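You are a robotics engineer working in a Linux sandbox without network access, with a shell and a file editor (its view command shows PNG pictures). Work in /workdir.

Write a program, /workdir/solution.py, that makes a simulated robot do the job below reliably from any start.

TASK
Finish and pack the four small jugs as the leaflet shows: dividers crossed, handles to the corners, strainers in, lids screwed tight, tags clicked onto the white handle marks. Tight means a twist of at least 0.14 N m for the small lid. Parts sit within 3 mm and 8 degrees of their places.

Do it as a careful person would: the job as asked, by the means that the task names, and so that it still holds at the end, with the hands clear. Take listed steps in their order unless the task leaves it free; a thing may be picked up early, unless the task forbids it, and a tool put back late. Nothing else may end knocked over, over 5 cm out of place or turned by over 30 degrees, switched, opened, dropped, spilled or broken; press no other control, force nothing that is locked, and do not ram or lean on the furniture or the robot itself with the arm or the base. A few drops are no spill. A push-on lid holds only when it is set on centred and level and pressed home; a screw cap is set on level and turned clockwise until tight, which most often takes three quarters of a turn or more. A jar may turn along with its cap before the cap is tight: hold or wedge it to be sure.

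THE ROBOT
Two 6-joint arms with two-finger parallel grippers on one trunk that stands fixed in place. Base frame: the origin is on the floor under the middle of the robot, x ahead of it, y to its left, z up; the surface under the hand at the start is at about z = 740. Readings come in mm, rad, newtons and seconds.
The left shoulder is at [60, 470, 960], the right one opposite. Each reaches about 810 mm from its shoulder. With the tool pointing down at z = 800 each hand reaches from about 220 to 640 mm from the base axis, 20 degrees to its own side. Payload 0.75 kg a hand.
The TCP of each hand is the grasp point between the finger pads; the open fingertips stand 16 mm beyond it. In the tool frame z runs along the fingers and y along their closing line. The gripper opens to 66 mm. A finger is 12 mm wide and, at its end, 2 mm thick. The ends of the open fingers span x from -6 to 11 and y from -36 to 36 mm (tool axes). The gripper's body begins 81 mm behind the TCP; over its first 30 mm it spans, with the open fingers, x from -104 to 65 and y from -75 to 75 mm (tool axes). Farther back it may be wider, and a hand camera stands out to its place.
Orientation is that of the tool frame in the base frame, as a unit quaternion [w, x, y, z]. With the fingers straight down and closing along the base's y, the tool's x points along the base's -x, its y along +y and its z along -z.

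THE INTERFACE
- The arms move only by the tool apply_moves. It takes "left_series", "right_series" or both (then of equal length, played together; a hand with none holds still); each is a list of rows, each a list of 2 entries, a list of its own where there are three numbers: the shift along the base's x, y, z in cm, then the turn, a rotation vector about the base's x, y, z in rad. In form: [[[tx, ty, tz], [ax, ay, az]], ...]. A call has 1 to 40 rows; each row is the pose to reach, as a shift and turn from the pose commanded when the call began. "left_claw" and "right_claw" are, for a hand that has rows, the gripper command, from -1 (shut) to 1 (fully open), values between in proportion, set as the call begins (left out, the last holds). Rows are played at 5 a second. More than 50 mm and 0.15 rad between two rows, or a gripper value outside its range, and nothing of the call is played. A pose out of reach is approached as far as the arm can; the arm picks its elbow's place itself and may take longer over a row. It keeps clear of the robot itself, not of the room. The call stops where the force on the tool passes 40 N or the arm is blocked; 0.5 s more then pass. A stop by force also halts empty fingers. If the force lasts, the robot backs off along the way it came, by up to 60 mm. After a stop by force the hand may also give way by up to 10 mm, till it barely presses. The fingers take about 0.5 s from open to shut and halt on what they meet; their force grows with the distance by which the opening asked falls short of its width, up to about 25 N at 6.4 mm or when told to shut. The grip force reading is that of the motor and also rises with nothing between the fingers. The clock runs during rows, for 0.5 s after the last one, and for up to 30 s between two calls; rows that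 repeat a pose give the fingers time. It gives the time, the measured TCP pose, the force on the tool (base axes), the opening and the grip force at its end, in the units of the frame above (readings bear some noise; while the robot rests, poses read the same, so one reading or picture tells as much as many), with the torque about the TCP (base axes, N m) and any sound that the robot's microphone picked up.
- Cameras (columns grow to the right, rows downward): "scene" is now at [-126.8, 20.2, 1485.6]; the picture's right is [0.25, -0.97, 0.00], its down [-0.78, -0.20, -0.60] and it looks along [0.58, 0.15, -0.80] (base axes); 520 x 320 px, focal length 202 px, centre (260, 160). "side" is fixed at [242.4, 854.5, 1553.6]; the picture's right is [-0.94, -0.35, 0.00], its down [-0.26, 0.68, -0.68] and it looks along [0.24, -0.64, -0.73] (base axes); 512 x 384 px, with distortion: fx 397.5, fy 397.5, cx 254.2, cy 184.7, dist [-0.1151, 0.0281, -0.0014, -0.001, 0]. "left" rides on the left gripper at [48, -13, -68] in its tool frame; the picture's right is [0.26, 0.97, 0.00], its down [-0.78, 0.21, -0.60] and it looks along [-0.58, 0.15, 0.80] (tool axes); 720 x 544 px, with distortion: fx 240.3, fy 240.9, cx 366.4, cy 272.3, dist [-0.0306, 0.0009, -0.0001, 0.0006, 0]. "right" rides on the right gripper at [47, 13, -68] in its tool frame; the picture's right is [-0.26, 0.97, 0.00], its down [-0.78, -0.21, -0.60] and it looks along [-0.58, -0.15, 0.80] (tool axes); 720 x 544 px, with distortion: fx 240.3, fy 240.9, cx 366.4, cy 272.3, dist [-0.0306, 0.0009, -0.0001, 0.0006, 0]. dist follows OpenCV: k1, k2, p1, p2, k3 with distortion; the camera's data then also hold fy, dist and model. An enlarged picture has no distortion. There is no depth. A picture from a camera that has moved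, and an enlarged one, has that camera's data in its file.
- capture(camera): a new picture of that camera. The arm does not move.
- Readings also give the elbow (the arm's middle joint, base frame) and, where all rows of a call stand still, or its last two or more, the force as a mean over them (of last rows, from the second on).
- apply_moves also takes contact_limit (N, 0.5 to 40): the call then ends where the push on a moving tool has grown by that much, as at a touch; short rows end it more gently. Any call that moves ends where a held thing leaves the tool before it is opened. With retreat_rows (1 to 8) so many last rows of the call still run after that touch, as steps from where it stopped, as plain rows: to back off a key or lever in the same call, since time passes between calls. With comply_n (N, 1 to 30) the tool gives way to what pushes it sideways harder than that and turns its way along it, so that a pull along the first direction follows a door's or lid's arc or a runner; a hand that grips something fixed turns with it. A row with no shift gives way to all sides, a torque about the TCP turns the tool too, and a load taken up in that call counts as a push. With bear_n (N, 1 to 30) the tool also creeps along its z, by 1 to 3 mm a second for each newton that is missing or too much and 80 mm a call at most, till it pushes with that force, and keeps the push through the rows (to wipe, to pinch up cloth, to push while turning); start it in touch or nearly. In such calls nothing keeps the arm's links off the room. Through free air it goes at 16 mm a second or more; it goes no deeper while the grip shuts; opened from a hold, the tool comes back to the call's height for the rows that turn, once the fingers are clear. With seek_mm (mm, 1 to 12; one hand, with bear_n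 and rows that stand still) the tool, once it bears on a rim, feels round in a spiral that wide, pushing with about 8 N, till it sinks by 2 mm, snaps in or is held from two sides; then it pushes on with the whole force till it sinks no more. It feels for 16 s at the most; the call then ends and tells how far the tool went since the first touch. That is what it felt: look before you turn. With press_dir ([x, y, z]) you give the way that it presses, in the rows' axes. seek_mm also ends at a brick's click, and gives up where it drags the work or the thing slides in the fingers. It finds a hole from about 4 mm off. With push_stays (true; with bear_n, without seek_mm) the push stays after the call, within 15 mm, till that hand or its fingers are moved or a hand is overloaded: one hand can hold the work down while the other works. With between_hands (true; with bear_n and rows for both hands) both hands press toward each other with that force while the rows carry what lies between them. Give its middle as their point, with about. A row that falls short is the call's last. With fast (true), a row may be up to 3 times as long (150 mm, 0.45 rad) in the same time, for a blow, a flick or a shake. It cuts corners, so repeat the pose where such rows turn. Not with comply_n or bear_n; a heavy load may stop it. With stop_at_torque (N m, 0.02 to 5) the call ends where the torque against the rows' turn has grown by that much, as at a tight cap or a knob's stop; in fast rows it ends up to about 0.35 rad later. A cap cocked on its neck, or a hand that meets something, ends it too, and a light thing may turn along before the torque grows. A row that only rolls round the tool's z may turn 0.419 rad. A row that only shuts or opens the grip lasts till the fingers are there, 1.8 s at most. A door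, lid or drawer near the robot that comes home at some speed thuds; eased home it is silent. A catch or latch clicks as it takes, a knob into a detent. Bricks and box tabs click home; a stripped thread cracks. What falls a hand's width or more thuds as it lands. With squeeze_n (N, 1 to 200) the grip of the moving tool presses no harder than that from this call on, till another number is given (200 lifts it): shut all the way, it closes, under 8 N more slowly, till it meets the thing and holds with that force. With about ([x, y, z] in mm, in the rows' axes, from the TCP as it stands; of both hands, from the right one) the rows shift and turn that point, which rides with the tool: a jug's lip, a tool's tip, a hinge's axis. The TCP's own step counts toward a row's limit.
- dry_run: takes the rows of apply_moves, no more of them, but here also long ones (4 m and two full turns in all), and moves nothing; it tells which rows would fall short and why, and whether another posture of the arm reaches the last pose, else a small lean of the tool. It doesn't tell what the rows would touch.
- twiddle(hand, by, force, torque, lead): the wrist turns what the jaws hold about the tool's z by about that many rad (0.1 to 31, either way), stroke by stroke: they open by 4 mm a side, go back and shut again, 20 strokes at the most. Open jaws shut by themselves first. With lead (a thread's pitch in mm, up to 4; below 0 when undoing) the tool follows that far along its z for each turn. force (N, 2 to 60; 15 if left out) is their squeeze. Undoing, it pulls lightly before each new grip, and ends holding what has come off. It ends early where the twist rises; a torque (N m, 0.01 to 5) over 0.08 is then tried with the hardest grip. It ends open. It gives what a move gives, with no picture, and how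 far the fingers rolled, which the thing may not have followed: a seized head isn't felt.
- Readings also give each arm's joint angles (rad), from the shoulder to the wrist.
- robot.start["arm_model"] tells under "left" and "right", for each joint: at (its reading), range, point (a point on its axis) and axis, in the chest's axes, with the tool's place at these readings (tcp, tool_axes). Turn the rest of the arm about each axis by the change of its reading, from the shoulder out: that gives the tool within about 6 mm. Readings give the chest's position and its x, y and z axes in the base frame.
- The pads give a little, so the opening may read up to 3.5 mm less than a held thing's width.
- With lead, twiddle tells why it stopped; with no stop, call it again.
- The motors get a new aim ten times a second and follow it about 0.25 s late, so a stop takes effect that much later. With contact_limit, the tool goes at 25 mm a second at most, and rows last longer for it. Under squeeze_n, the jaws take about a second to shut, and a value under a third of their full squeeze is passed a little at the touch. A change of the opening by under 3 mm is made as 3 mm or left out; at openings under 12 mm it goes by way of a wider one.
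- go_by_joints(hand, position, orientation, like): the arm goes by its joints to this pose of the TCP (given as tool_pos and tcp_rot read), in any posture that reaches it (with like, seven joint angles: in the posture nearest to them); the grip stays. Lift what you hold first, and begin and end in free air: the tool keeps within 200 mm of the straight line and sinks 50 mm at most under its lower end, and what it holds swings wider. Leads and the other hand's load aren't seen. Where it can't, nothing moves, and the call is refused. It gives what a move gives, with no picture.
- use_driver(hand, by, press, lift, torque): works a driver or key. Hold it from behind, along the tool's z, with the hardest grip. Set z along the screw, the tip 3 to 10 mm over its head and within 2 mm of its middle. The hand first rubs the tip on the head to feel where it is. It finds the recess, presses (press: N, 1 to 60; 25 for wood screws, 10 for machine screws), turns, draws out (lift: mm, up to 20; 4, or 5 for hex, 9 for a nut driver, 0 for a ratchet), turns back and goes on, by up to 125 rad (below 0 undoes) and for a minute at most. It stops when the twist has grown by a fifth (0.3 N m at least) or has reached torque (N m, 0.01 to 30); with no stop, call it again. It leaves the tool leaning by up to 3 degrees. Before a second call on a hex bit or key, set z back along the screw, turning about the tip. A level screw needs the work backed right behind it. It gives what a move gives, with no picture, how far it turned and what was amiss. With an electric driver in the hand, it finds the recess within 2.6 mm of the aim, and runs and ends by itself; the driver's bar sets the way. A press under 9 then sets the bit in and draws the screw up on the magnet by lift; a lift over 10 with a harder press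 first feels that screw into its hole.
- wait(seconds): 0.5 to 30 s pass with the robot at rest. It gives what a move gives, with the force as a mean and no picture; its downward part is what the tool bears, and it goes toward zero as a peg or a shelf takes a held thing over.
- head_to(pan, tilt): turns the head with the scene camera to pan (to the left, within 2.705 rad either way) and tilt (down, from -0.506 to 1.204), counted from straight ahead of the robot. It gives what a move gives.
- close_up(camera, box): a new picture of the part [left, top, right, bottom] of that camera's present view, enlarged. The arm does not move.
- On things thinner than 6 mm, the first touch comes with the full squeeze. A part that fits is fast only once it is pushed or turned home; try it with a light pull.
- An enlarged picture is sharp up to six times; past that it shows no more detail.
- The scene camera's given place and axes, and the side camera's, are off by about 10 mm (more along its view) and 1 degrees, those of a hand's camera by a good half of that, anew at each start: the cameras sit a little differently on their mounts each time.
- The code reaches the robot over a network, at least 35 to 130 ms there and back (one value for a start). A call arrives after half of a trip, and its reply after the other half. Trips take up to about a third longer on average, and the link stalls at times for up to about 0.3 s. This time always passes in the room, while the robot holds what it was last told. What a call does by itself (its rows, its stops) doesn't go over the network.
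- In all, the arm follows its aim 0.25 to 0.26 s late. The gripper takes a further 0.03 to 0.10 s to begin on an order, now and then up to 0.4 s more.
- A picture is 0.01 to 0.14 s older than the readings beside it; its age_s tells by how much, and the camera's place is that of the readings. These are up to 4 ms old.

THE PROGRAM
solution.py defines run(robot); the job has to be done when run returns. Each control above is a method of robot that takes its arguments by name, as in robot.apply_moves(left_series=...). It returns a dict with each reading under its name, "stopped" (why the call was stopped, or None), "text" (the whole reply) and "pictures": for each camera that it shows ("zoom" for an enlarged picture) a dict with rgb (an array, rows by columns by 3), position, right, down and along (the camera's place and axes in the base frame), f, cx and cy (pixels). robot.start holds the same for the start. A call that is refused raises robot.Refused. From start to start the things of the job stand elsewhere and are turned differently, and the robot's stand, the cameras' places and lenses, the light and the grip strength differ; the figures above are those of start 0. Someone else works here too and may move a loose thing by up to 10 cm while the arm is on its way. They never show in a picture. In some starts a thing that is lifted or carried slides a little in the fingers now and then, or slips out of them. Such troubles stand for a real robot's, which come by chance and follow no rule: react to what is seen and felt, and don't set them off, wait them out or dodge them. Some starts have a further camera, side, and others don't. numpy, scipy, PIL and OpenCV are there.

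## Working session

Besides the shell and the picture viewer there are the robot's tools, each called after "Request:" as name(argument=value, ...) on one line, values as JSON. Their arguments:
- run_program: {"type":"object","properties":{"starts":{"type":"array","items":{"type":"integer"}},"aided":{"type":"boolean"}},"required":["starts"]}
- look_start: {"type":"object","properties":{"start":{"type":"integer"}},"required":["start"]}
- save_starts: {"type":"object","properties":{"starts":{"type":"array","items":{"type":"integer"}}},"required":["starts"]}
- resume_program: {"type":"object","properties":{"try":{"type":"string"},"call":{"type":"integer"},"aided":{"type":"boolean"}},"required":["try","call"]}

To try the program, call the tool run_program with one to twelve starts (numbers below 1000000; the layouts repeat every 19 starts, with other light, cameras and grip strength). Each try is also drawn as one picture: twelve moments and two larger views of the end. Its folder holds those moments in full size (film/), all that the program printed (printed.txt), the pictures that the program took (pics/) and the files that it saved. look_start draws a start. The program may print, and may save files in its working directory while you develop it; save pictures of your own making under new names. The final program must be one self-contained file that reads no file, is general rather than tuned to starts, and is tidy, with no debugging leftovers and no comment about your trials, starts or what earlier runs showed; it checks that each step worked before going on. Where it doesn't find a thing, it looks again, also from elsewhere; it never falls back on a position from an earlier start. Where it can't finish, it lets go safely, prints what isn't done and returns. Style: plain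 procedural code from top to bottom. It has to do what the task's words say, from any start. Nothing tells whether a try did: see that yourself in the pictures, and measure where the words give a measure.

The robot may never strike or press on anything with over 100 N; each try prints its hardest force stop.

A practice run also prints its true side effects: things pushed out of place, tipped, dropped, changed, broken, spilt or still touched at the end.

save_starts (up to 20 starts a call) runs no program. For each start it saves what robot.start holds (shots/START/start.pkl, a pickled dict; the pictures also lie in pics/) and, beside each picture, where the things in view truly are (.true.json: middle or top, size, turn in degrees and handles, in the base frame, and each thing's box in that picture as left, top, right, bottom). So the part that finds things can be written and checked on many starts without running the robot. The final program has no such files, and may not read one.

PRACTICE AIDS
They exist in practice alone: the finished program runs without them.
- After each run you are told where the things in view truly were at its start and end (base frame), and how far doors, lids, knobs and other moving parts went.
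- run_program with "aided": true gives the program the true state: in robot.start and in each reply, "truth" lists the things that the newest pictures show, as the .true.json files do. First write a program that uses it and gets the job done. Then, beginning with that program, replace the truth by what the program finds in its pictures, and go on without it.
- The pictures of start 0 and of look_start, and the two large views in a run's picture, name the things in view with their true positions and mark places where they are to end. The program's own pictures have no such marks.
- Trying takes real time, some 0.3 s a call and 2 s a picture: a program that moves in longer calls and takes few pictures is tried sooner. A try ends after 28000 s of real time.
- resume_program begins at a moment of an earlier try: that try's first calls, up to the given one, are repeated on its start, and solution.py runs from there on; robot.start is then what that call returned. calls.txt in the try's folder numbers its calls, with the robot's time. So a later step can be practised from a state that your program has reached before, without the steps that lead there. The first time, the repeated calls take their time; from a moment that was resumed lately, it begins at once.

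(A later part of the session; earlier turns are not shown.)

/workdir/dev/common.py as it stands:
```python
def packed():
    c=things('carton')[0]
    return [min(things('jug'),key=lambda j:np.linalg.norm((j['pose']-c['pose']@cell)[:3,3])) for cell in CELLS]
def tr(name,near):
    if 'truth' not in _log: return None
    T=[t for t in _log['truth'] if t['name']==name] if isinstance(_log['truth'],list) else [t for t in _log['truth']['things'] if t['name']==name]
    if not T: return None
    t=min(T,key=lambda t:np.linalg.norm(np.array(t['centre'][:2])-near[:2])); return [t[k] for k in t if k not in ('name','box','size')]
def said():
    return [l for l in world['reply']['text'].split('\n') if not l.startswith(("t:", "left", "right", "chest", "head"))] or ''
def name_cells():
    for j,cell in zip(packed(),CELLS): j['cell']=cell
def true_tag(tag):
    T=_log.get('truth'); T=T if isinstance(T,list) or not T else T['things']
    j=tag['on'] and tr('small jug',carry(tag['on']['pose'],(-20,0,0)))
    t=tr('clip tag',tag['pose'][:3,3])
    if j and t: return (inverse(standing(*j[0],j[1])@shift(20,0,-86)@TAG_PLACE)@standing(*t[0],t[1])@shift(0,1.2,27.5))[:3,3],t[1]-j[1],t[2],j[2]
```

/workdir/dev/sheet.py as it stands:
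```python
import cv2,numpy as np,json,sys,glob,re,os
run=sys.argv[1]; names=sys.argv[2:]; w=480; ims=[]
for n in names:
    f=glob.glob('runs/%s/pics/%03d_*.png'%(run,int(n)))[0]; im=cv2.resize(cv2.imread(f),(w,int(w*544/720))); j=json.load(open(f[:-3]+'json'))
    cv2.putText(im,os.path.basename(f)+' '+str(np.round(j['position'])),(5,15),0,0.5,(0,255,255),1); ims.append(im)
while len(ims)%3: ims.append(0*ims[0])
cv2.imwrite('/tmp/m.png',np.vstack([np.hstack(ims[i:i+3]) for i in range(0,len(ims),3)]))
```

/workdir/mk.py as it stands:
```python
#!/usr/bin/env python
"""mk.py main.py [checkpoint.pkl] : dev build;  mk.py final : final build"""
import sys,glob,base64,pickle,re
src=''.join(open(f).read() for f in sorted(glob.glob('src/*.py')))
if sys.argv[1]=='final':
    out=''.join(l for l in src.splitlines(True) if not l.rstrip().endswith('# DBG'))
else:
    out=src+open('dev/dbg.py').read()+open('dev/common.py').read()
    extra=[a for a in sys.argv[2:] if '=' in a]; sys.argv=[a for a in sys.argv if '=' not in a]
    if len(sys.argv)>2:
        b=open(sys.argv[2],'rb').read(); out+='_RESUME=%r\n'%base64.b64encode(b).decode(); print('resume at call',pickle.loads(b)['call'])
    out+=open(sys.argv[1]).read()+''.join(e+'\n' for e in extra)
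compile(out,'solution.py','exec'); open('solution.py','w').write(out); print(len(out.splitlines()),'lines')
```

```bash
cd /workdir; cmp solution.py /tmp/final_d.py && echo same; cat runs/083_start116/printed.txt; tail -75 runs/083_start113/calls.txt | cut -c1-60 | tr '\n' ';'; ls runs/083_start113/pics | grep png | tail -30 | tr '\n' ' '; cat src/90_job.py
```

```text
same
253 399.2 s apply_moves;254 400.4 s apply_moves;255 401.5 s apply_moves;256 402.7 s apply_moves;257 403.9 s apply_moves;258 405.5 s apply_moves;259 407.1 s apply_moves;260 407.1 s close_up;261 416.0 s apply_moves;262 416.1 s close_up;263 416.2 s close_up;264 417.5 s apply_moves;265 418.4 s apply_moves;266 419.8 s apply_moves;267 421.4 s apply_moves;268 422.8 s apply_moves;269 424.2 s apply_moves;270 425.6 s apply_moves;271 426.8 s apply_moves;272 426.8 s close_up;273 427.0 s close_up;274 428.2 s apply_moves;275 429.2 s apply_moves;276 430.2 s apply_moves;277 431.4 s apply_moves;278 432.3 s apply_moves;279 433.3 s apply_moves;280 434.9 s apply_moves;281 437.8 s apply_moves;282 437.9 s close_up;283 438.0 s close_up;284 442.1 s apply_moves;285 442.2 s close_up;286 443.7 s apply_moves;287 443.8 s close_up;288 445.2 s apply_moves;289 446.6 s apply_moves;290 447.8 s apply_moves;291 448.9 s apply_moves;292 450.1 s apply_moves;293 451.7 s apply_moves;294 453.8 s apply_moves;295 453.8 s close_up;296 461.3 s apply_moves;297 461.3 s close_up;298 463.3 s wait;299 464.3 s apply_moves;300 465.4 s wait;301 466.4 s apply_moves;302 467.6 s apply_moves;303 467.7 s close_up;304 469.7 s wait;305 470.7 s apply_moves;306 471.8 s wait;307 472.7 s apply_moves;308 474.0 s apply_moves;309 474.1 s close_up;310 476.1 s wait;311 477.1 s apply_moves;312 478.1 s wait;313 479.1 s apply_moves;314 480.5 s apply_moves;315 480.6 s close_up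;316 482.6 s wait;317 483.5 s apply_moves;318 489.8 s apply_moves;319 489.8 s close_up;320 491.8 s apply_moves;321 493.0 s apply_moves;322 493.8 s apply_moves;323 495.3 s apply_moves;324 497.7 s apply_moves;325 501.2 s apply_moves;326 502.3 s wait;327 503.2 s apply_moves;239_zoom.png 240_left.png 246_zoom.png 247_zoom.png 249_zoom.png 251_zoom.png 259_zoom.png 262_zoom.png 263_zoom.png 273_zoom.png 274_zoom.png 279_zoom.png 280_zoom.png 283_zoom.png 285_zoom.png 294_zoom.png 297_zoom.png 298_zoom.png 307_zoom.png 308_zoom.png 317_zoom.png 318_zoom.png 321_zoom.png 323_zoom.png 331_zoom.png 334_zoom.png 340_zoom.png 346_zoom.png 352_zoom.png 357_zoom.png 

# ---------------------------------------------------------------- the job

def find_lost(hand, thing):
    """Looks for a thing that has slipped out of a hand: on its place, if that is below it, or else on the table."""
    kind, place, yaw = thing["kind"], thing["pose"][:2, 3], yaw_of(thing["pose"])
    if kind in ("lid", "strainer"):
        seats = [(jug, jug["pose"] @ shift(z=THREAD_START if kind == "lid" else SEAT))
                 for jug in things("jug") if jug["on"] and part_of(jug, kind) is None]
    else:
        seats = [(the_carton(), place_of(thing))] if "cell" in thing else []
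    for support, seat in seats:
        if np.linalg.norm(seat[:2, 3] - place) < 35:
            relocate(thing, standing(*seat[:3, 3], yaw))
            if spot(hand, thing, 14) > 0.55:
                thing["on"] = support
                if kind == "lid":
                    thing.update(turned=0.0, askew=yaw_of(thing["pose"]) - yaw_of(seat))
                return
    relocate(thing, standing(*place, TABLE + TOPS[kind][1], yaw))
    in_place(hand, thing)


def lift_clear(hand):
    """Sees what a hand still holds, lets go of what is on its place already, and lifts the hand clear."""
    world["reply"] = world["robot"].wait(seconds=0.5)
    thing = world[hand]["held"]
    if thing and not fits_grip(hand, thing):
        world[hand]["held"] = None
        if thing["on"] is None:
            world["lost"].append((hand, thing))
    elif thing and thing["kind"] == "lid" and thing["on"]:
        release_lid(thing)
    elif thing and (thing["kind"] == "carton" or thing["on"]):
        let_go(hand, WIDTHS[thing["kind"]][1], 60)
    if world[hand]["held"] is None and gap(hand) < 20:
        grip(hand, 24)
    go(hand, clear_above(hand, tool(hand)), 10)


def recover():
    """Puts the arms in order after a trouble, and looks for what they have lost."""
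    for hand in HANDS:
        lift_clear(hand)
    while world["lost"]:
        find_lost(*world["lost"][0])
        world["lost"].pop(0)
    thing = world["right"]["held"]
    if thing and "divider" not in thing["kind"]:
        set_down("right", thing["from"])
    if world["right"]["held"] is None:
        rest("right")


def attempt(step, *arguments):
    """Does a step; after a trouble it puts the arms in order and tries again, four times in all."""
    for tries in range(4):
        try:
            if tries:
                recover()
            return step(*arguments)
        except (Trouble, world["robot"].Refused) as trouble:
            print("Trouble:", trouble)
            trace("TROUBLE", trouble)  # DBG
    raise Trouble("four tries have failed")


def put_back(hand):
    if world[hand]["held"]:
        set_down(hand, world[hand]["held"]["from"])


def put_below(hand):
    thing = world[hand]["held"]
    if thing:
        lower(hand, shift(z=TABLE + TOPS[thing["kind"]][1] - thing["pose"][2, 3]) @ tool(hand))
        let_go(hand, WIDTHS[thing["kind"]][1], 60)


def leave():
    """Sets down what the hands hold, where it came from or else on what is below, and takes them away from the work."""
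    for hand, step in itertools.product(HANDS, (lift_clear, put_back, put_below, rest)):
        try:
            step(hand)
        except Exception as trouble:
            print("Trouble:", trouble)


def steps():
    """The steps of the job in their order: what each one is called, its function and its arguments."""
    def each(name, step, arguments=CELLS):
        return [("%s %d" % (name, k + 1), step, argument) for k, argument in enumerate(arguments)]

    return ([("finding the parts", lambda: take_stock(calibrate())),
             ("carton within reach", draw_carton_near),
             ("divider", put_divider, "divider"),
             ("cross divider", put_divider, "cross divider"),
             ("carton within reach", draw_carton_near)]
            + each("jug", put_jug) + each("strainer", put_strainer) + each("lid", put_lid)
            + each("tag", put_tag, (1, 2, 3, 4)) + each("last look at jug", lambda cell: centre(jug_in(cell), 1.6)))


def run(robot):
    set_up(robot)
    to_do = steps()
    try:
        while to_do:
            attempt(*to_do[0][1:])
            to_do.pop(0)
    except Exception as trouble:
        print("Stopped: %s. Not done: %s." % (trouble, ", ".join(step[0] for step in to_do)))
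    leave()
```

View /workdir/runs/083_start113/film.png

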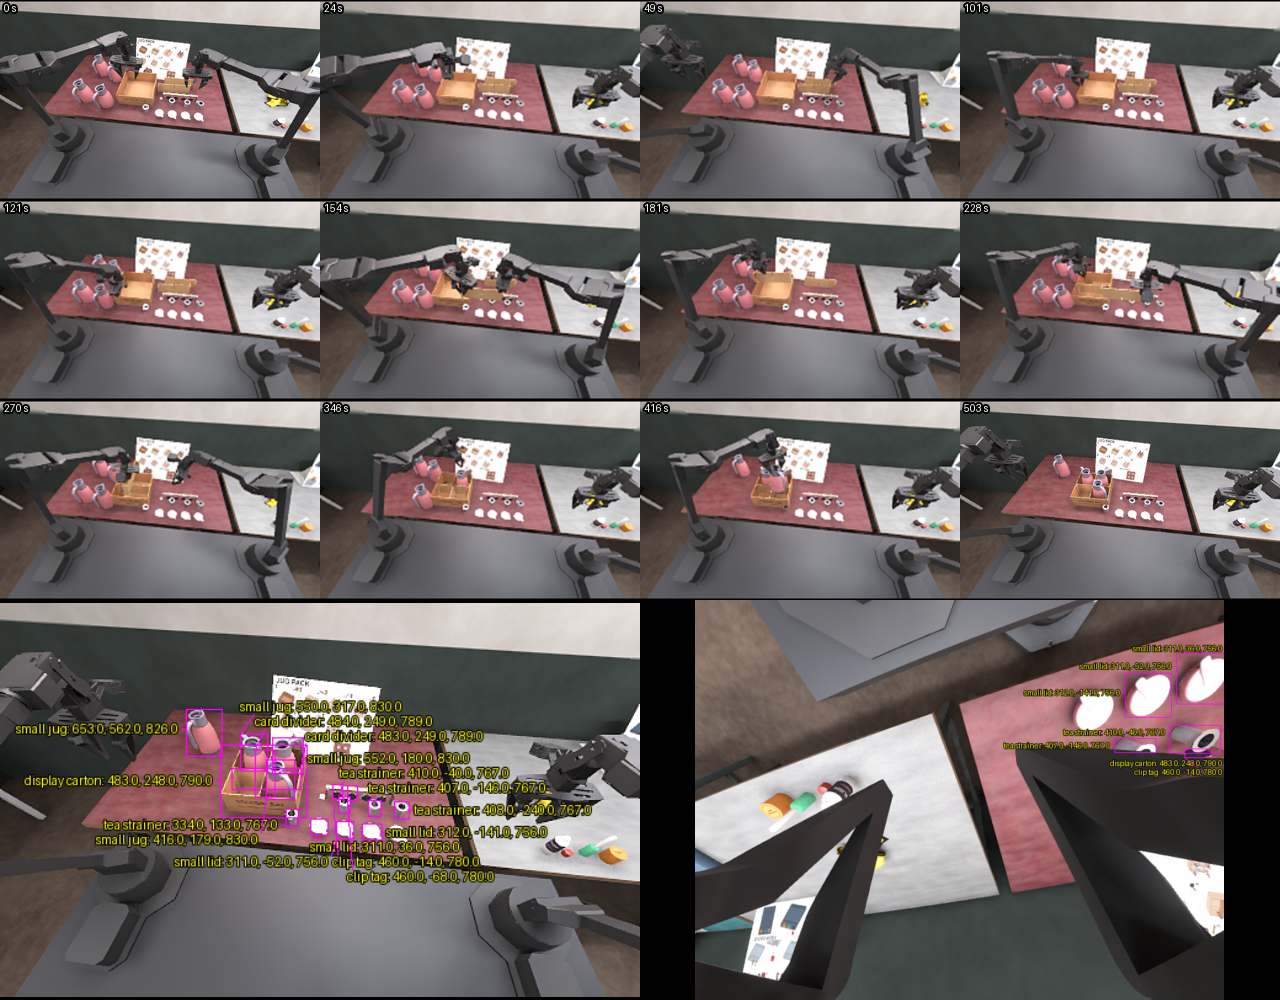

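```bash
cd /workdir; cat src/58_locate.py
```

```text
# ---------------------------------------------------------------- keeping track of the things

ROUND = np.arange(0, 360, 10)
# For each kind: how many there are, the turns that are searched, and the least score of a find.
STOCK = {"carton": (1, np.arange(-45, 45, 1), 0.3), "divider": (1, np.arange(-180, 0, 1), 0.3),
         "cross divider": (1, np.arange(-180, 0, 1), 0.3), "jug": (4, ROUND, 0.28), "lid": (4, ROUND, 0.25),
         "strainer": (4, (0,), 0.4), "rail": (1, np.arange(-110, -70, 1), 0.3), "tag": (4, (-90,), 0.22)}
# The ways in which a thing may have slid in the fingers: along the tool's x and z, and swung about its y.
SLIDES = ((0, 0, 0), (0, 6, 0), (0, 12, 0), (0, -6, 0), (7, 0, 0), (-7, 0, 0),
          (0, 0, 8), (0, 0, -8), (0, 0, 16), (0, 0, -16), (0, 0, 24), (0, 0, -24))
WORKTOP = np.array([(260, -400), (780, 740)])
LOOKOUTS = {"left": ((310, 420, 1080, -10, 0, 0), (400, 560, 1060, 20, 5, 20), (560, 560, 1060, 0, 12, 0),
                     (480, 330, 1080, -30, 10, -30), (380, 120, 1020, -50, 15, -50)),
            "right": ((380, -280, 960, 10, 0, 0), (400, -60, 960, 50, 8, 50), (560, -240, 980, 20, 12, 20),
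                      (560, -110, 980, 40, 20, 40))}


def relocate(thing, pose):
    """Gives a thing a new pose; what rests on it goes along."""
    change = pose @ inverse(thing["pose"])
    for other in world["things"]:
        if rests_on(other, thing):
            other["pose"] = twist(untwist(change @ other["pose"]))


def vacant(kind, pose, but=None):
    """Whether the top of a kind at this pose is clear of the other things that are known."""
    top = carry(pose, (0, 0, TOPS[kind][0]))
    return all(np.linalg.norm(carry(thing["pose"], LOAD_DOTS[thing["kind"]]) - top, axis=1).min() > 20
               for thing in world["things"] if thing["kind"] != "rail" and not rests_on(thing, but))


def note(views, kind, pose):
    """Fits a standing thing to the views that show it best, and adds it to the known ones; a divider must fit well."""
    thing = {"kind": kind, "pose": pose, "on": None}
    best = sorted(views, key=lambda view: len(drawn(view, thing, pose)) / np.linalg.norm((view["pose"] - pose)[:3, 3]))
    nudge, _, found = fit(best[-5:], thing, (3, 3, 3, 0.1, 0.1, 3), 4)
    trace("note", kind, pose[:3, 3], float(found))  # DBG
    if found > 0.45 or "divider" not in kind:
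        thing["pose"] = standing(*nudged(pose, nudge)[:3, 3], yaw_of(nudged(pose, nudge)))
        world["things"].append(thing)


def take_stock(views):
    """Finds all things of the job; where some are missing, it looks again from elsewhere."""
    for tries in range(3):
        for kind, (count, yaws, least) in STOCK.items():
            area = WORKTOP
            if kind == "tag":
                area = [rail["pose"][:2, 3] + ((-20, -140), (20, 140)) for rail in things("rail")]
                area = area[0] if area else None
            if len(things(kind)) < count and area is not None:
                found = candidates(views, kind, TABLE + TOPS[kind][1], *area, yaws)
                trace("found", kind, *["(%d %d %d: %.2f)" % (p[0, 3], p[1, 3], yaw_of(p), s) for p, s in found[:count + 2]])  # DBG
                for pose, score in found:
                    if score > least and len(things(kind)) < count and vacant(kind, pose):
                        note(views, kind, pose)
        missing = [kind for kind in STOCK if len(things(kind)) < STOCK[kind][0]]
        if not missing:
            return
        views = []
        for hand in HANDS:
            for place in LOOKOUTS[hand]:
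                lookout = within_reach(hand, pointing(place[:3], *place[3:]), 50 * tries)
                follow(hand, arc(hand, tool(hand), lookout))
                views.append(look(hand))
            follow(hand, arc(hand, tool(hand), REST[hand]))
    raise Trouble("not found: " + ", ".join(missing))


def bounds(thing, pose, margin):
    dots = LOAD_DOTS[thing["kind"]]
    return carry(pose, list(itertools.product(*zip(dots.min(0) - margin, dots.max(0) + margin))))


def put(view, thing, pose):
    """Notes where a view shows a thing."""
    hand = holder(thing)
    if hand:
        thing["grasp"] = inverse(view["tools"][hand]) @ pose
    relocate(thing, pose)


def match(view, thing, reach, yaws):
    """Moves a thing to where a view shows it within reach (mm); gives the share of its outline found, or 0."""
    before, held = pose_in(view, thing), holder(thing)
    pose, best = before, 0.0
    level = {"tag": 1.6, "lid": 1.6, "strainer": 1.6, "rail": 0.05}.get(thing["kind"], 0.8)
    tilting = held or thing.get("fallen")
    spread = (2, 2, 2, 3, 3, 3) if tilting else (3, 3, level, 0.15, 0.15, 3)
    searches = [(1.0, 0, (), 0), (0.92, reach, yaws, 0)]
    searches += [(0.6, reach, yaws, rise) for rise in (-4, 4) if thing["kind"] != "rail"]
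    searches += [(0.84, 2, ROUND, 0)] * (thing["kind"] in ("jug", "lid") and not held and thing["on"] is None)
    for enough, area, turns, rise in searches:
        if best > enough:
            continue
        put(view, thing, pose if turns is ROUND else shift(z=rise) @ before)
        if area:
            put(view, thing, nudged(thing["pose"], search([view], thing, area, turns, 1.5 if area > 4 else 1.0)[0]))
        nudge, _, found = fit([view], thing, spread, 2.5)
        if found > max(best + 0.03, 0.65 if thing["kind"] == "carton" else 0.45):
            pose, best = nudged(thing["pose"], nudge), found
    trace("match", thing["kind"], pose[:3, 3], float(yaw_of(pose)), float(tilt_of(pose)), "by", between(before, pose), "found", float(best), float(found))  # DBG
    put(view, thing, pose if tilting else standing(*pose[:3, 3], yaw_of(pose)))
    return best


def spot(hand, thing, reach=8.0):
    """Takes a close look at a standing thing; tells whether it is near where it was thought to be."""
    yaws = {"jug": range(-16, 17, 4), "lid": range(-12, 13, 6), "strainer": (0,), "tag": (0,)}
    view = look(hand, bounds(thing, thing["pose"], reach))
    return match(view, thing, reach, yaws.get(thing["kind"], (-1.5, -0.7, 0, 0.7, 1.5)))


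def find_fallen(views, divider, area):
    """Searches views for a divider that lies on its side or is perched on other things; tells whether it shows."""
    world["things"] = [thing for thing in world["things"] if thing is not divider]
    leaning = [shift(z=CARD_HEIGHT) @ turn("x", lean) @ shift(z=-CARD_HEIGHT) for lean in (0, 25, -25)]
    tries = []
    for kind, yaws, ways in ((divider["kind"], 180, leaning), ("fallen divider", 360, [np.eye(4), turn("z", 180)])):
        finds = [find for view in views for height in range(-5, 116, 20)
                 for find in candidates([view], kind, TABLE + height, *area, range(0, yaws, 3), 5.0)[:2]]
        tries += [{"kind": kind, "pose": pose @ way, "on": None, "fallen": True}
                  for pose, _ in sorted(finds, key=lambda find: -find[1])[:8] for way in ways]
    best, most = {}, 0.6
    for thing in tries:
        first = thing["pose"]  # DBG
        for reach in (24, 24, 12, 6, 3):
            nudge, _, found = fit(views, thing, (8, 8, 10, 8, 8, 4), reach)
            thing["pose"] = nudged(thing["pose"], nudge)
        trace("FALLEN", thing["kind"], first[:3, 3], float(yaw_of(first)), "->", thing["pose"][:3, 3], float(yaw_of(thing["pose"])), float(tilt_of(thing["pose"])), float(found))  # DBG
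        if found > most:
            best, most = thing, found
        if most > 0.78:
            break
    world["things"].append(divider)
    divider.update(best)
    return bool(best)


def find_standing(hand, thing, view, area):
    """Searches a view for a thing that stands somewhere in an area; tells whether a close look shows it there."""
    kind, before = thing["kind"], thing["pose"]
    yaws = (yaw_of(before),) if kind == "tag" else STOCK[kind][1]
    found = candidates([view], kind, TABLE + TOPS[kind][1], *area, yaws)
    trace("found", kind, *["(%d %d %d: %.2f)" % (p[0, 3], p[1, 3], yaw_of(p), s) for p, s in found[:5]])  # DBG
    for pose in [pose for pose, score in found if score > 0.6 * STOCK[kind][2] and vacant(kind, pose, thing)][:2]:
        relocate(thing, pose)
        if spot(hand, thing) > 0.55:
            return True
        relocate(thing, before)
    return False


def find_again(hand, thing):
    """Searches for a thing that has been moved or has fallen over, first from here and then from other places."""
    kind, place, views = thing["kind"], thing["pose"][:3, 3].copy(), []
    for k in range(6):
        if k:
            heading = bearing(hand, place) + (0, 0, 40, -40, 0, 60)[k]
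            over = (place[0], place[1], max(TABLE + sum(TOPS[kind]) + 130 + 15 * k, 960))
            travel(hand, clear_above(hand, pointing(over, heading, 10, heading)))
            if k == 1 and spot(hand, thing):
                return
        views.append(look(hand))
        area = (place[:2] - 130 - 25 * k, place[:2] + 130 + 25 * k)
        if kind in STOCK and find_standing(hand, thing, views[-1], area):
            return
        if "divider" in kind and k >= 3 and find_fallen(views[-4:], thing, area):
            return
    raise Trouble("a %s is not to be found" % kind)


def in_place(hand, thing, within=3.0):
    """Looks for a thing; tells whether it was within so many mm of where it was thought to be."""
    before, fallen = thing["pose"], thing.get("fallen")
    if not spot(hand, thing):
        if holder(thing):
            raise Trouble("the %s is not in the hand" % thing["kind"])
        if thing["on"] is None:
            find_again(hand, thing)
        elif in_place(hand, thing["on"]) and not spot(hand, thing, 16):
            raise Trouble("a %s is not where it was put" % thing["kind"])
    change = between(before, thing["pose"])
    return np.linalg.norm(change[:2]) < within and abs(change[5]) < 2.5 * within and thing.get("fallen") == fallen


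def slid(grasp, x, z, swing):
    pads = shift(PAD, 0, TIP - 4)
    return shift(x, 0, z) @ pads @ turn("y", swing) @ inverse(pads) @ grasp


def check_hold(hand):
    """Measures how the held thing sits in the fingers; tells whether it shows there."""
    thing = world[hand]["held"]
    cameras = HANDS if thing["kind"] == "cross divider" and hand == "left" else (hand,)
    views = [look(camera, bounds(thing, tool(hand) @ thing["grasp"], 8 if camera == hand else 25))
             for camera in cameras]
    before, best, most = thing["grasp"], pose_in(views[0], thing), 0.4
    for slide in SLIDES:
        thing["grasp"] = slid(before, *slide)
        for _ in range(2):
            pose = pose_in(views[0], thing)
            nudge, _, found = fit(views, thing, (2, 2, 2, 3, 3, 3), 3.5)
            put(views[0], thing, nudged(pose, nudge))
        if found > most:
            best, most = thing["pose"], found + 0.08
        if most > 0.75:
            break
    put(views[0], thing, best)
    found = most - 0.08  # DBG
    trace("hold", thing["kind"], "pose", thing["pose"][:3, 3], float(yaw_of(thing["pose"])), "tilt", float(tilt_of(thing["pose"])), "found", float(found))  # DBG
    return most > 0.4
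```

```bash
cd /workdir; python dev/sheet.py 083_start113 321 323 331 334 340 357 294 297 259; cat src/30_edges.py
```

```text
# ---------------------------------------------------------------- fitting outlines to pictures

# For each kind of edge, the ways in which the colour inside may differ from that outside.
BRIGHTER, YELLOWER, GREYER = (0.58, 0.58, 0.58), (0.15, 0.65, -0.75), (-0.75, 0.45, 0.48)
DARKER, REDDER, BLUER = (-0.58, -0.58, -0.58), (0.8, -0.45, -0.4), (-0.1, -0.6, 0.8)
EDGE_KINDS = {"dark": (DARKER, DARKER), "bright": (BRIGHTER, BRIGHTER), "card": (YELLOWER, YELLOWER),
              "card top": (BRIGHTER, YELLOWER), "grey": (GREYER, GREYER), "grey top": (BRIGHTER, GREYER),
              "pink": ((0.8, 0.4, 0.45), BLUER), "red": (REDDER, REDDER), "any": (BRIGHTER, DARKER),
              "yellow": ((0.5, 0.35, -0.8), YELLOWER), "clip": ((0.5, 0.35, -0.8), (0.1, -0.1, -0.99))}


def edge(points, along, outward, kind):
    """Rows of an outline: point, direction, the way out of the thing, and the two colour steps."""
    points = np.atleast_2d(points)
    return np.column_stack([np.broadcast_to(part, points.shape)
                            for part in (points, along, outward, *EDGE_KINDS[kind])])


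def segment(start, end, outward, kind, spacing):
    start, end = np.array(start, float), np.array(end, float)
    count = max(1, int(round(np.linalg.norm(end - start) / spacing)))
    return edge(start + np.outer((np.arange(count) + 0.5) / count, end - start), unit(end - start), outward, kind)


def polygon(corners, kind, spacing, outward=1):
    """The edges of a level face whose corners go round anticlockwise."""
    corners = np.array(corners, float)
    return np.concatenate([segment(a, b, outward * unit(np.cross(b - a, UP)), kind, spacing)
                           for a, b in zip(corners, np.roll(corners, -1, 0))])


def rectangle(x, y, z):
    return [(x[0], y[0], z), (x[1], y[0], z), (x[1], y[1], z), (x[0], y[1], z)]


def radial(degrees):
    angles = np.radians(np.atleast_1d(degrees))
    return np.column_stack([np.cos(angles), np.sin(angles), 0 * angles])


def circle(radius, z, degrees, kind, outward=(1, 0)):
    """Points of a level circle; outward is given as its radial and upward part."""
    out = radial(degrees)
    return edge(radius * out + z * UP, np.cross(UP, out), outward[0] * out + outward[1] * UP, kind)


def flanks(profile, eye, kind, spacing):
    """The two side outlines of a turned shape, given as (z, radius) pairs."""
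    profile = np.array(profile, float)
    z = np.arange(profile[0, 0] + spacing / 2, profile[-1, 0], spacing)
    radius = np.interp(z, *profile.T)
    slope = (np.interp(z + 1, *profile.T) - np.interp(z - 1, *profile.T)) / 2
    cosine = (radius + slope * (eye[2] - z)) / max(np.hypot(*eye[:2]), 1e-3)
    shown = np.abs(cosine) < 0.97
    z, radius, slope = z[shown, None], radius[shown, None], slope[shown, None]
    rows = []
    for side in (1, -1):
        out = radial(np.degrees(np.arctan2(eye[1], eye[0]) + side * np.arccos(cosine[shown])))
        points, normal = radius * out + z * UP, out - slope * UP
        rows.append(edge(points, unit(np.cross(normal, points - eye)), normal, kind))
    return np.concatenate(rows)


def moved(pose, rows):
    return np.column_stack([carry(pose, rows[:, :3]), rows[:, 3:6] @ pose[:3, :3].T,
                            rows[:, 6:9] @ pose[:3, :3].T, rows[:, 9:]])


def hull(points):
    """A convex solid: its planes, the corners of its faces, and the middle and radius of a ball round it."""
    skin = ConvexHull(np.array(points, float))
    middle = (skin.min_bound + skin.max_bound) / 2
    return (np.unique(skin.equations.round(4), axis=0), skin.points[skin.simplices], middle,
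            np.linalg.norm(skin.points - middle, axis=1).max())


def dotted(solids, spacing):
    """Points all over the surfaces of solids."""
    faces = np.concatenate([solid[1] for solid in solids])
    dots = [faces.reshape(-1, 3)]
    for face in faces:
        count = int(1.5 * np.linalg.norm(face - np.roll(face, 1, 0), axis=1).max() / spacing) + 1
        a, b = np.array(np.triu_indices(count + 1)) / count
        dots.append(np.c_[a, b - a, 1 - b] @ face)
    dots = np.concatenate(dots)
    return dots[np.unique((dots / spacing).round() @ (1, 1e3, 1e6), return_index=True)[1]]


def box(low, high):
    return hull(list(itertools.product(*zip(low, high))))


def turned(*profile, angles=range(0, 360, 20)):
    """A convex solid with a profile of (z, radius) pairs."""
    return hull(np.concatenate([radius * radial(angles) + z * UP for z, radius in profile]))


def blocked(solids, pose, eye, points, grown):
    """Which lines of sight meet one of the solids, these being grown by so many mm."""
    eye, way = carry(inverse(pose), eye), (points - eye) @ pose[:3, :3]
    length = np.sqrt(np.einsum("ij,ij->i", way, way))
    hit = np.zeros(len(points), bool)
    for planes, _, middle, radius in solids:
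        near = (way @ (middle - eye) / length) ** 2 > (middle - eye) @ (middle - eye) - (radius + 2) ** 2
        if near.any():
            closing = planes[:, :3] @ way[near].T + 1e-9
            crossing = (grown - planes[:, :3] @ eye - planes[:, 3])[:, None] / closing
            enter = np.where(closing < 0, crossing, 0).max(0)
            hit[near] |= enter < np.minimum(np.where(closing > 0, crossing, 1).min(0), 1 - 0.5 / length[near])
    return hit


def holder(thing):
    return next((hand for hand in HANDS if world[hand]["held"] is thing), None)


def pose_in(view, thing):
    """Where a thing was when the picture was taken; a held thing rides with its hand."""
    return view["tools"][holder(thing)] @ thing["grasp"] if holder(thing) else thing["pose"]


def in_sight(view, thing, pose, points):
    """Which points of a thing are in the picture, and hidden neither by things nor by the fingers."""
    eye = view["pose"][:3, 3]
    pixels = project(view, points)
    shown = ((pixels > 4) & (pixels < view["size"] - 5)).all(1)
    if thing["kind"] == "fingers":
        return shown
    for other in world["things"]:
        if other is not thing:
            shown &= ~blocked(SOLIDS[other["kind"]], pose_in(view, other), eye, points, -0.3)
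    for hand in HANDS:
        for solids, place in hand_solids(view["tools"][hand], view["gaps"][hand], hand != view["camera"]):
            shown &= ~blocked(solids, place, eye, points, 0.5)
    return shown & ~blocked(SOLIDS[thing["kind"]], pose, eye, points, -0.8)


def drawn(view, thing, pose):
    """The part of a thing's outline that shows in a view, in its own frame; a jug's includes its tight lid."""
    eye = carry(inverse(pose), view["pose"][:3, 3])
    rows = finger_outline(view["gaps"][view["camera"]]) if thing["kind"] == "fingers" else OUTLINES[thing["kind"]](eye)
    rows = rows[in_sight(view, thing, pose, carry(pose, rows[:, :3]))]
    for lid in world["things"]:
        if lid["on"] is thing and lid.get("tight"):
            seat = inverse(thing["pose"]) @ lid["pose"]
            top = drawn(view, lid, pose @ seat)
            rows = np.r_[rows, moved(seat, top[(top[:, 0] > -30) & (top[:, 2] >= CAP_TOP)])]
    return rows


def in_picture(view, rows):
    """Pixels of an outline, and the directions in the picture that lead out of the thing."""
    pixels = project(view, rows[:, :3])
    along = unit(project(view, rows[:, :3] + 0.2 * rows[:, 3:6]) - pixels)
    across = along[:, ::-1] * [1, -1]
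    outward = project(view, rows[:, :3] + 0.2 * rows[:, 6:9]) - pixels
    return pixels, across * np.where((across * outward).sum(1, keepdims=True) < 0, -1, 1)


def colour_slopes(view, blur):
    """How the colours change to the right and downward, relative to the brightness around."""
    if view.get("blur") != blur:
        rgb = view["rgb"].astype(np.float32)
        level = cv2.GaussianBlur(rgb.mean(2), (0, 0), 6 + 2 * blur)[..., None] + 40
        rgb = cv2.GaussianBlur(rgb, (0, 0), blur)
        view["slopes"] = [cv2.Sobel(rgb, -1, dx, 1 - dx) * ((0.6 + blur) / 4) / level for dx in (1, 0)]
        view["blur"] = blur
    return view["slopes"]


def slopes_at(view, pixels, blur):
    where = np.nan_to_num(pixels, nan=-9).astype(np.float32)
    return [cv2.remap(slope, where, None, cv2.INTER_LINEAR) for slope in colour_slopes(view, blur)]


def edge_strength(view, pixels, across, rows, blur):
    """For pixels (outline point, trial, 2), the size of a colour step of the right kind and direction."""
    right, down = slopes_at(view, pixels, blur)
    x, y = across[..., :1].astype(np.float32), across[..., 1:].astype(np.float32)
    step, sideways = -(right * x + down * y), right * y - down * x
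    size = np.sqrt((step ** 2).sum(-1))
    kind = (step @ rows[:, 9:].reshape(-1, 2, 3).transpose(0, 2, 1).astype(np.float32)).max(-1)
    straight = size ** 2 / (size ** 2 + (sideways ** 2).sum(-1) + 1e-5)
    return size, np.clip(5 * (kind / (size + 1e-4) - 0.1), 0, 1) * straight ** 2


def nearest_edges(view, rows, reach):
    """For each outline point, how far out (pixels) the best fitting edge lies, and how sure that is."""
    pixels, across = in_picture(view, rows)
    offsets = np.arange(-np.ceil(reach) - 1, np.ceil(reach) + 1.1, 0.5)
    trials = pixels[:, None] + offsets[:, None] * across[:, None]
    size, fitting = edge_strength(view, trials, across[:, None], rows, 0.8)
    peak = (size[:, 2:-2] >= size[:, 1:-3]) & (size[:, 2:-2] > size[:, 3:-1])
    sure = (fitting * np.clip((size - 0.02) / (size + 0.05), 0, 1))[:, 2:-2] * peak
    best = (sure * np.exp(-(offsets[2:-2] / reach) ** 2)).argmax(1)
    each = np.arange(len(rows))
    before, at, after = (size[each, best + k] for k in (0, 2, 4))
    finer = np.clip(0.5 * (before - after) / np.minimum(before - 2 * at + after, -1e-6), -0.5, 0.5)
    return pixels, across, offsets[best + 2] + finer, sure[each, best]


def fit(views, thing, spread, reach=4.0):
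    """Fits a thing's pose to the edges in the views.

    spread: how unsure its shift (mm) and turn (degrees) are; reach: how far to look for edges (mm).
    Gives the nudge, its information matrix and the share of the outline that was found
    (for a loose divider, that of its ends if it is less).
    """
    prior = np.diag(np.array(spread, float) ** -2)
    nudge = np.zeros(6)
    for part in (1, 1, 0.7, 0.5, 0.35, 0.25, 0.2, 0.2):
        matches = []
        for view in views:
            pose = nudged(pose_in(view, thing), nudge)
            rows = drawn(view, thing, pose)
            if len(rows) > 3:
                away = np.linalg.norm(carry(pose, rows[:, :3]) - view["pose"][:3, 3], axis=1)
                scale = view["focus"][0] / np.median(away)
                near = max(reach * part * scale, 1.5, 0.6 * scale)
                pixels, across, offset, sure = nearest_edges(view, moved(pose, rows), near)
                trials = [project(view, carry(nudged(pose, 0.1 * one), rows[:, :3])) for one in np.eye(6)]
                slope = np.nan_to_num(np.column_stack([((trial - pixels) * across).sum(1) / 0.1 for trial in trials]))
                sizes = np.full((len(rows), 2), (near, max(0.5, 0.25 * scale)))
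                matches.append(np.column_stack([slope, offset, sure, sizes, np.abs(rows[:, 3]) < 0.5]))
        if not matches:
            return np.zeros(6), 0 * prior, 0.0
        slope, (offset, sure, near, noise, crosswise) = np.concatenate(matches)[:, :6], np.concatenate(matches)[:, 6:].T
        change = np.zeros(6)
        for narrowing in (1, 0.6, 0.4, 0.4):
            weight = 0.3 * sure / noise ** 2 / (1 + ((offset - slope @ change) / (narrowing * near)) ** 2) ** 2
            information = slope.T * weight @ slope
            change = np.linalg.solve(information + prior, slope.T @ (weight * offset) - prior @ nudge)
        nudge += change
    found = (sure > 0.15) & (np.abs(offset - slope @ change) < 0.7 * near)
    trace("fit", thing["kind"], [v.get("n") for v in views], nudge, "sd", np.sqrt(np.diag(np.linalg.inv(information + prior))), "found %d/%d" % (found.sum(), len(found)))  # DBG
    share = found.sum() / max(len(found), 15)
    if "divider" in thing["kind"] and thing["on"] is None and not holder(thing):
        share = min(share, found @ crosswise / max(crosswise.sum(), 10))
    return nudge, information, share


def scores(view, thing, pose, shifts, blur):
    """How well the outline fits when the pose is shifted by each of the shifts."""
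    rows = moved(pose, drawn(view, thing, pose))
    if len(rows) < 8:
        return np.zeros(len(shifts))
    rows = rows[::len(rows) // 100 + 1]
    across = in_picture(view, rows)[1]
    size, fitting = edge_strength(view, project(view, rows[:, None, :3] + shifts), across[:, None], rows, blur)
    return (fitting * size / (size + 0.12)).sum(0) / max(len(rows), 20)


def search(views, thing, reach, yaws=(0,), step=1.5):
    """The nudge within reach (mm) and the given turns that fits a thing's outline best, and its score."""
    grid = np.arange(-np.ceil(reach / step), np.ceil(reach / step) + 1) * step
    shifts = np.array([(x, y, 0) for x in grid for y in grid if np.hypot(x, y) <= reach + step / 2])
    best = (np.zeros(6), -1.0)
    for yaw in yaws:
        total = 0
        for view in views:
            pose = pose_in(view, thing) @ turn("z", yaw)
            scale = view["focus"][0] / np.linalg.norm(pose[:3, 3] - view["pose"][:3, 3])
            total = total + scores(view, thing, pose, shifts, max(0.8, round(0.4 * step * scale)))
        total = total / len(views) * (1 - 0.1 * (shifts ** 2).sum(1) / reach ** 2)
        if total.max() > best[1]:
            best = (np.r_[shifts[total.argmax()], 0, 0, yaw], total.max())
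    trace("search", thing["kind"], best[0], float(best[1]))  # DBG
    return best
```

View /tmp/m.png

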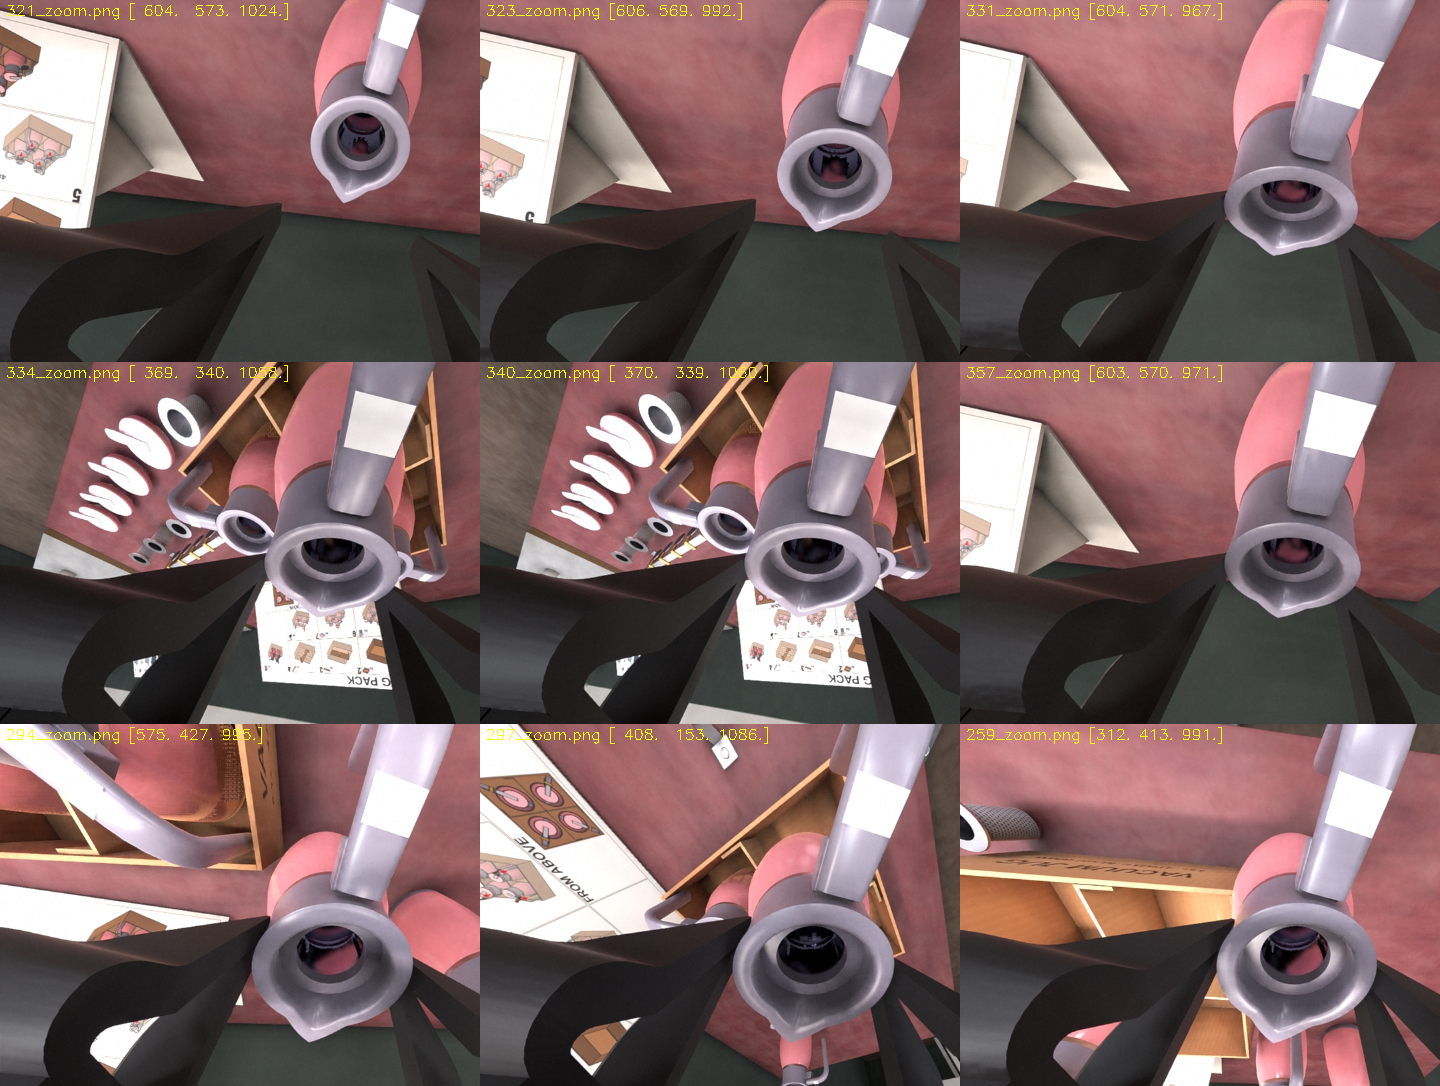

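```bash
cd /workdir; python mk.py dev/full.py '_LAST=8'; python dev/ends.py 083_start116 083_start114 083_start115 083_start117 083_start118 083_start119 2>&1 | tail -3; cat dev/ends.py
```

```text
2546 lines
import sys,cv2,numpy as np,glob,re
rows=[]
for r in sys.argv[1:]:
    f=sorted(glob.glob(f'/workdir/runs/{r}/pics/*.png'),key=lambda s:int(re.search(r'/(\d+)_',s[s.index('pics'):]).group(1)))
    ims=[cv2.resize(cv2.imread(x),(320,242),interpolation=cv2.INTER_AREA) for x in f[-7::2]]
    cv2.putText(ims[0],r,(4,236),0,0.6,(255,255,255),2); rows.append(np.hstack(ims))
cv2.imwrite('/tmp/m.png',np.vstack(rows))
```

Request:
run_program(starts=[113])

```text
start 113: the program ran to its end; ended at 474 s after 313 calls; force stops 0; side effects: none; picture: runs/084_start113/film.png
truly, at the start (base frame, mm): display carton middle [500.0, 217.0, 790.0], turned -90.0 degrees; card divider middle [529.0, -49.0, 785.0], turned -88.0 degrees; card divider middle [600.0, -90.0, 785.0], turned -90.0 degrees; small jug middle [342.0, 422.0, 826.0], turned -10.0 degrees; tea strainer middle [334.0, 133.0, 767.0], turned -91.0 degrees; small jug middle [370.0, 574.0, 826.0], turned 1.0 degrees; tea strainer middle [410.0, -40.0, 767.0], turned -94.0 degrees; small jug middle [604.0, 430.0, 826.0], turned -11.0 degrees; tea strainer middle [407.0, -146.0, 767.0], turned -85.0 degrees; small jug middle [658.0, 567.0, 826.0], turned -10.0 degrees; tea strainer middle [408.0, -240.0, 767.0], turned -88.0 degrees; small lid middle [311.0, 36.0, 756.0], turned 38.0 degrees; clip tag middle [460.0, -14.0, 780.0], turned -90.0 degrees; small lid middle [311.0, -52.0, 756.0], turned 32.0 degrees; clip tag middle [460.0, -68.0, 780.0], turned -90.0 degrees; small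 lid middle [312.0, -141.0, 756.0], turned 43.0 degrees
truly, at the end (base frame, mm): display carton middle [484.0, 247.0, 790.0], turned -90.0 degrees; card divider middle [483.0, 247.0, 789.0], turned -91.0 degrees; card divider middle [484.0, 247.0, 789.0], turned 0.0 degrees; small jug middle [552.0, 315.0, 830.0], turned -135.0 degrees; tea strainer middle [334.0, 133.0, 767.0], turned -91.0 degrees; small jug middle [553.0, 179.0, 830.0], turned 135.0 degrees; tea strainer middle [410.0, -40.0, 767.0], turned -94.0 degrees; small jug middle [416.0, 180.0, 830.0], turned 45.0 degrees; tea strainer middle [407.0, -146.0, 767.0], turned -85.0 degrees; small jug middle [658.0, 567.0, 826.0], turned -10.0 degrees; tea strainer middle [408.0, -240.0, 767.0], turned -88.0 degrees; small lid middle [311.0, 36.0, 756.0], turned 38.0 degrees; clip tag middle [460.0, -14.0, 780.0], turned -90.0 degrees; small lid middle [311.0, -52.0, 756.0], turned 32.0 degrees; clip tag middle [460.0, -68.0, 780.0], turned -90.0 degrees; small lid middle [312.0, -141.0, 756.0], turned 43.0 degrees
Trouble: the left hand finds no free way
done 465
```

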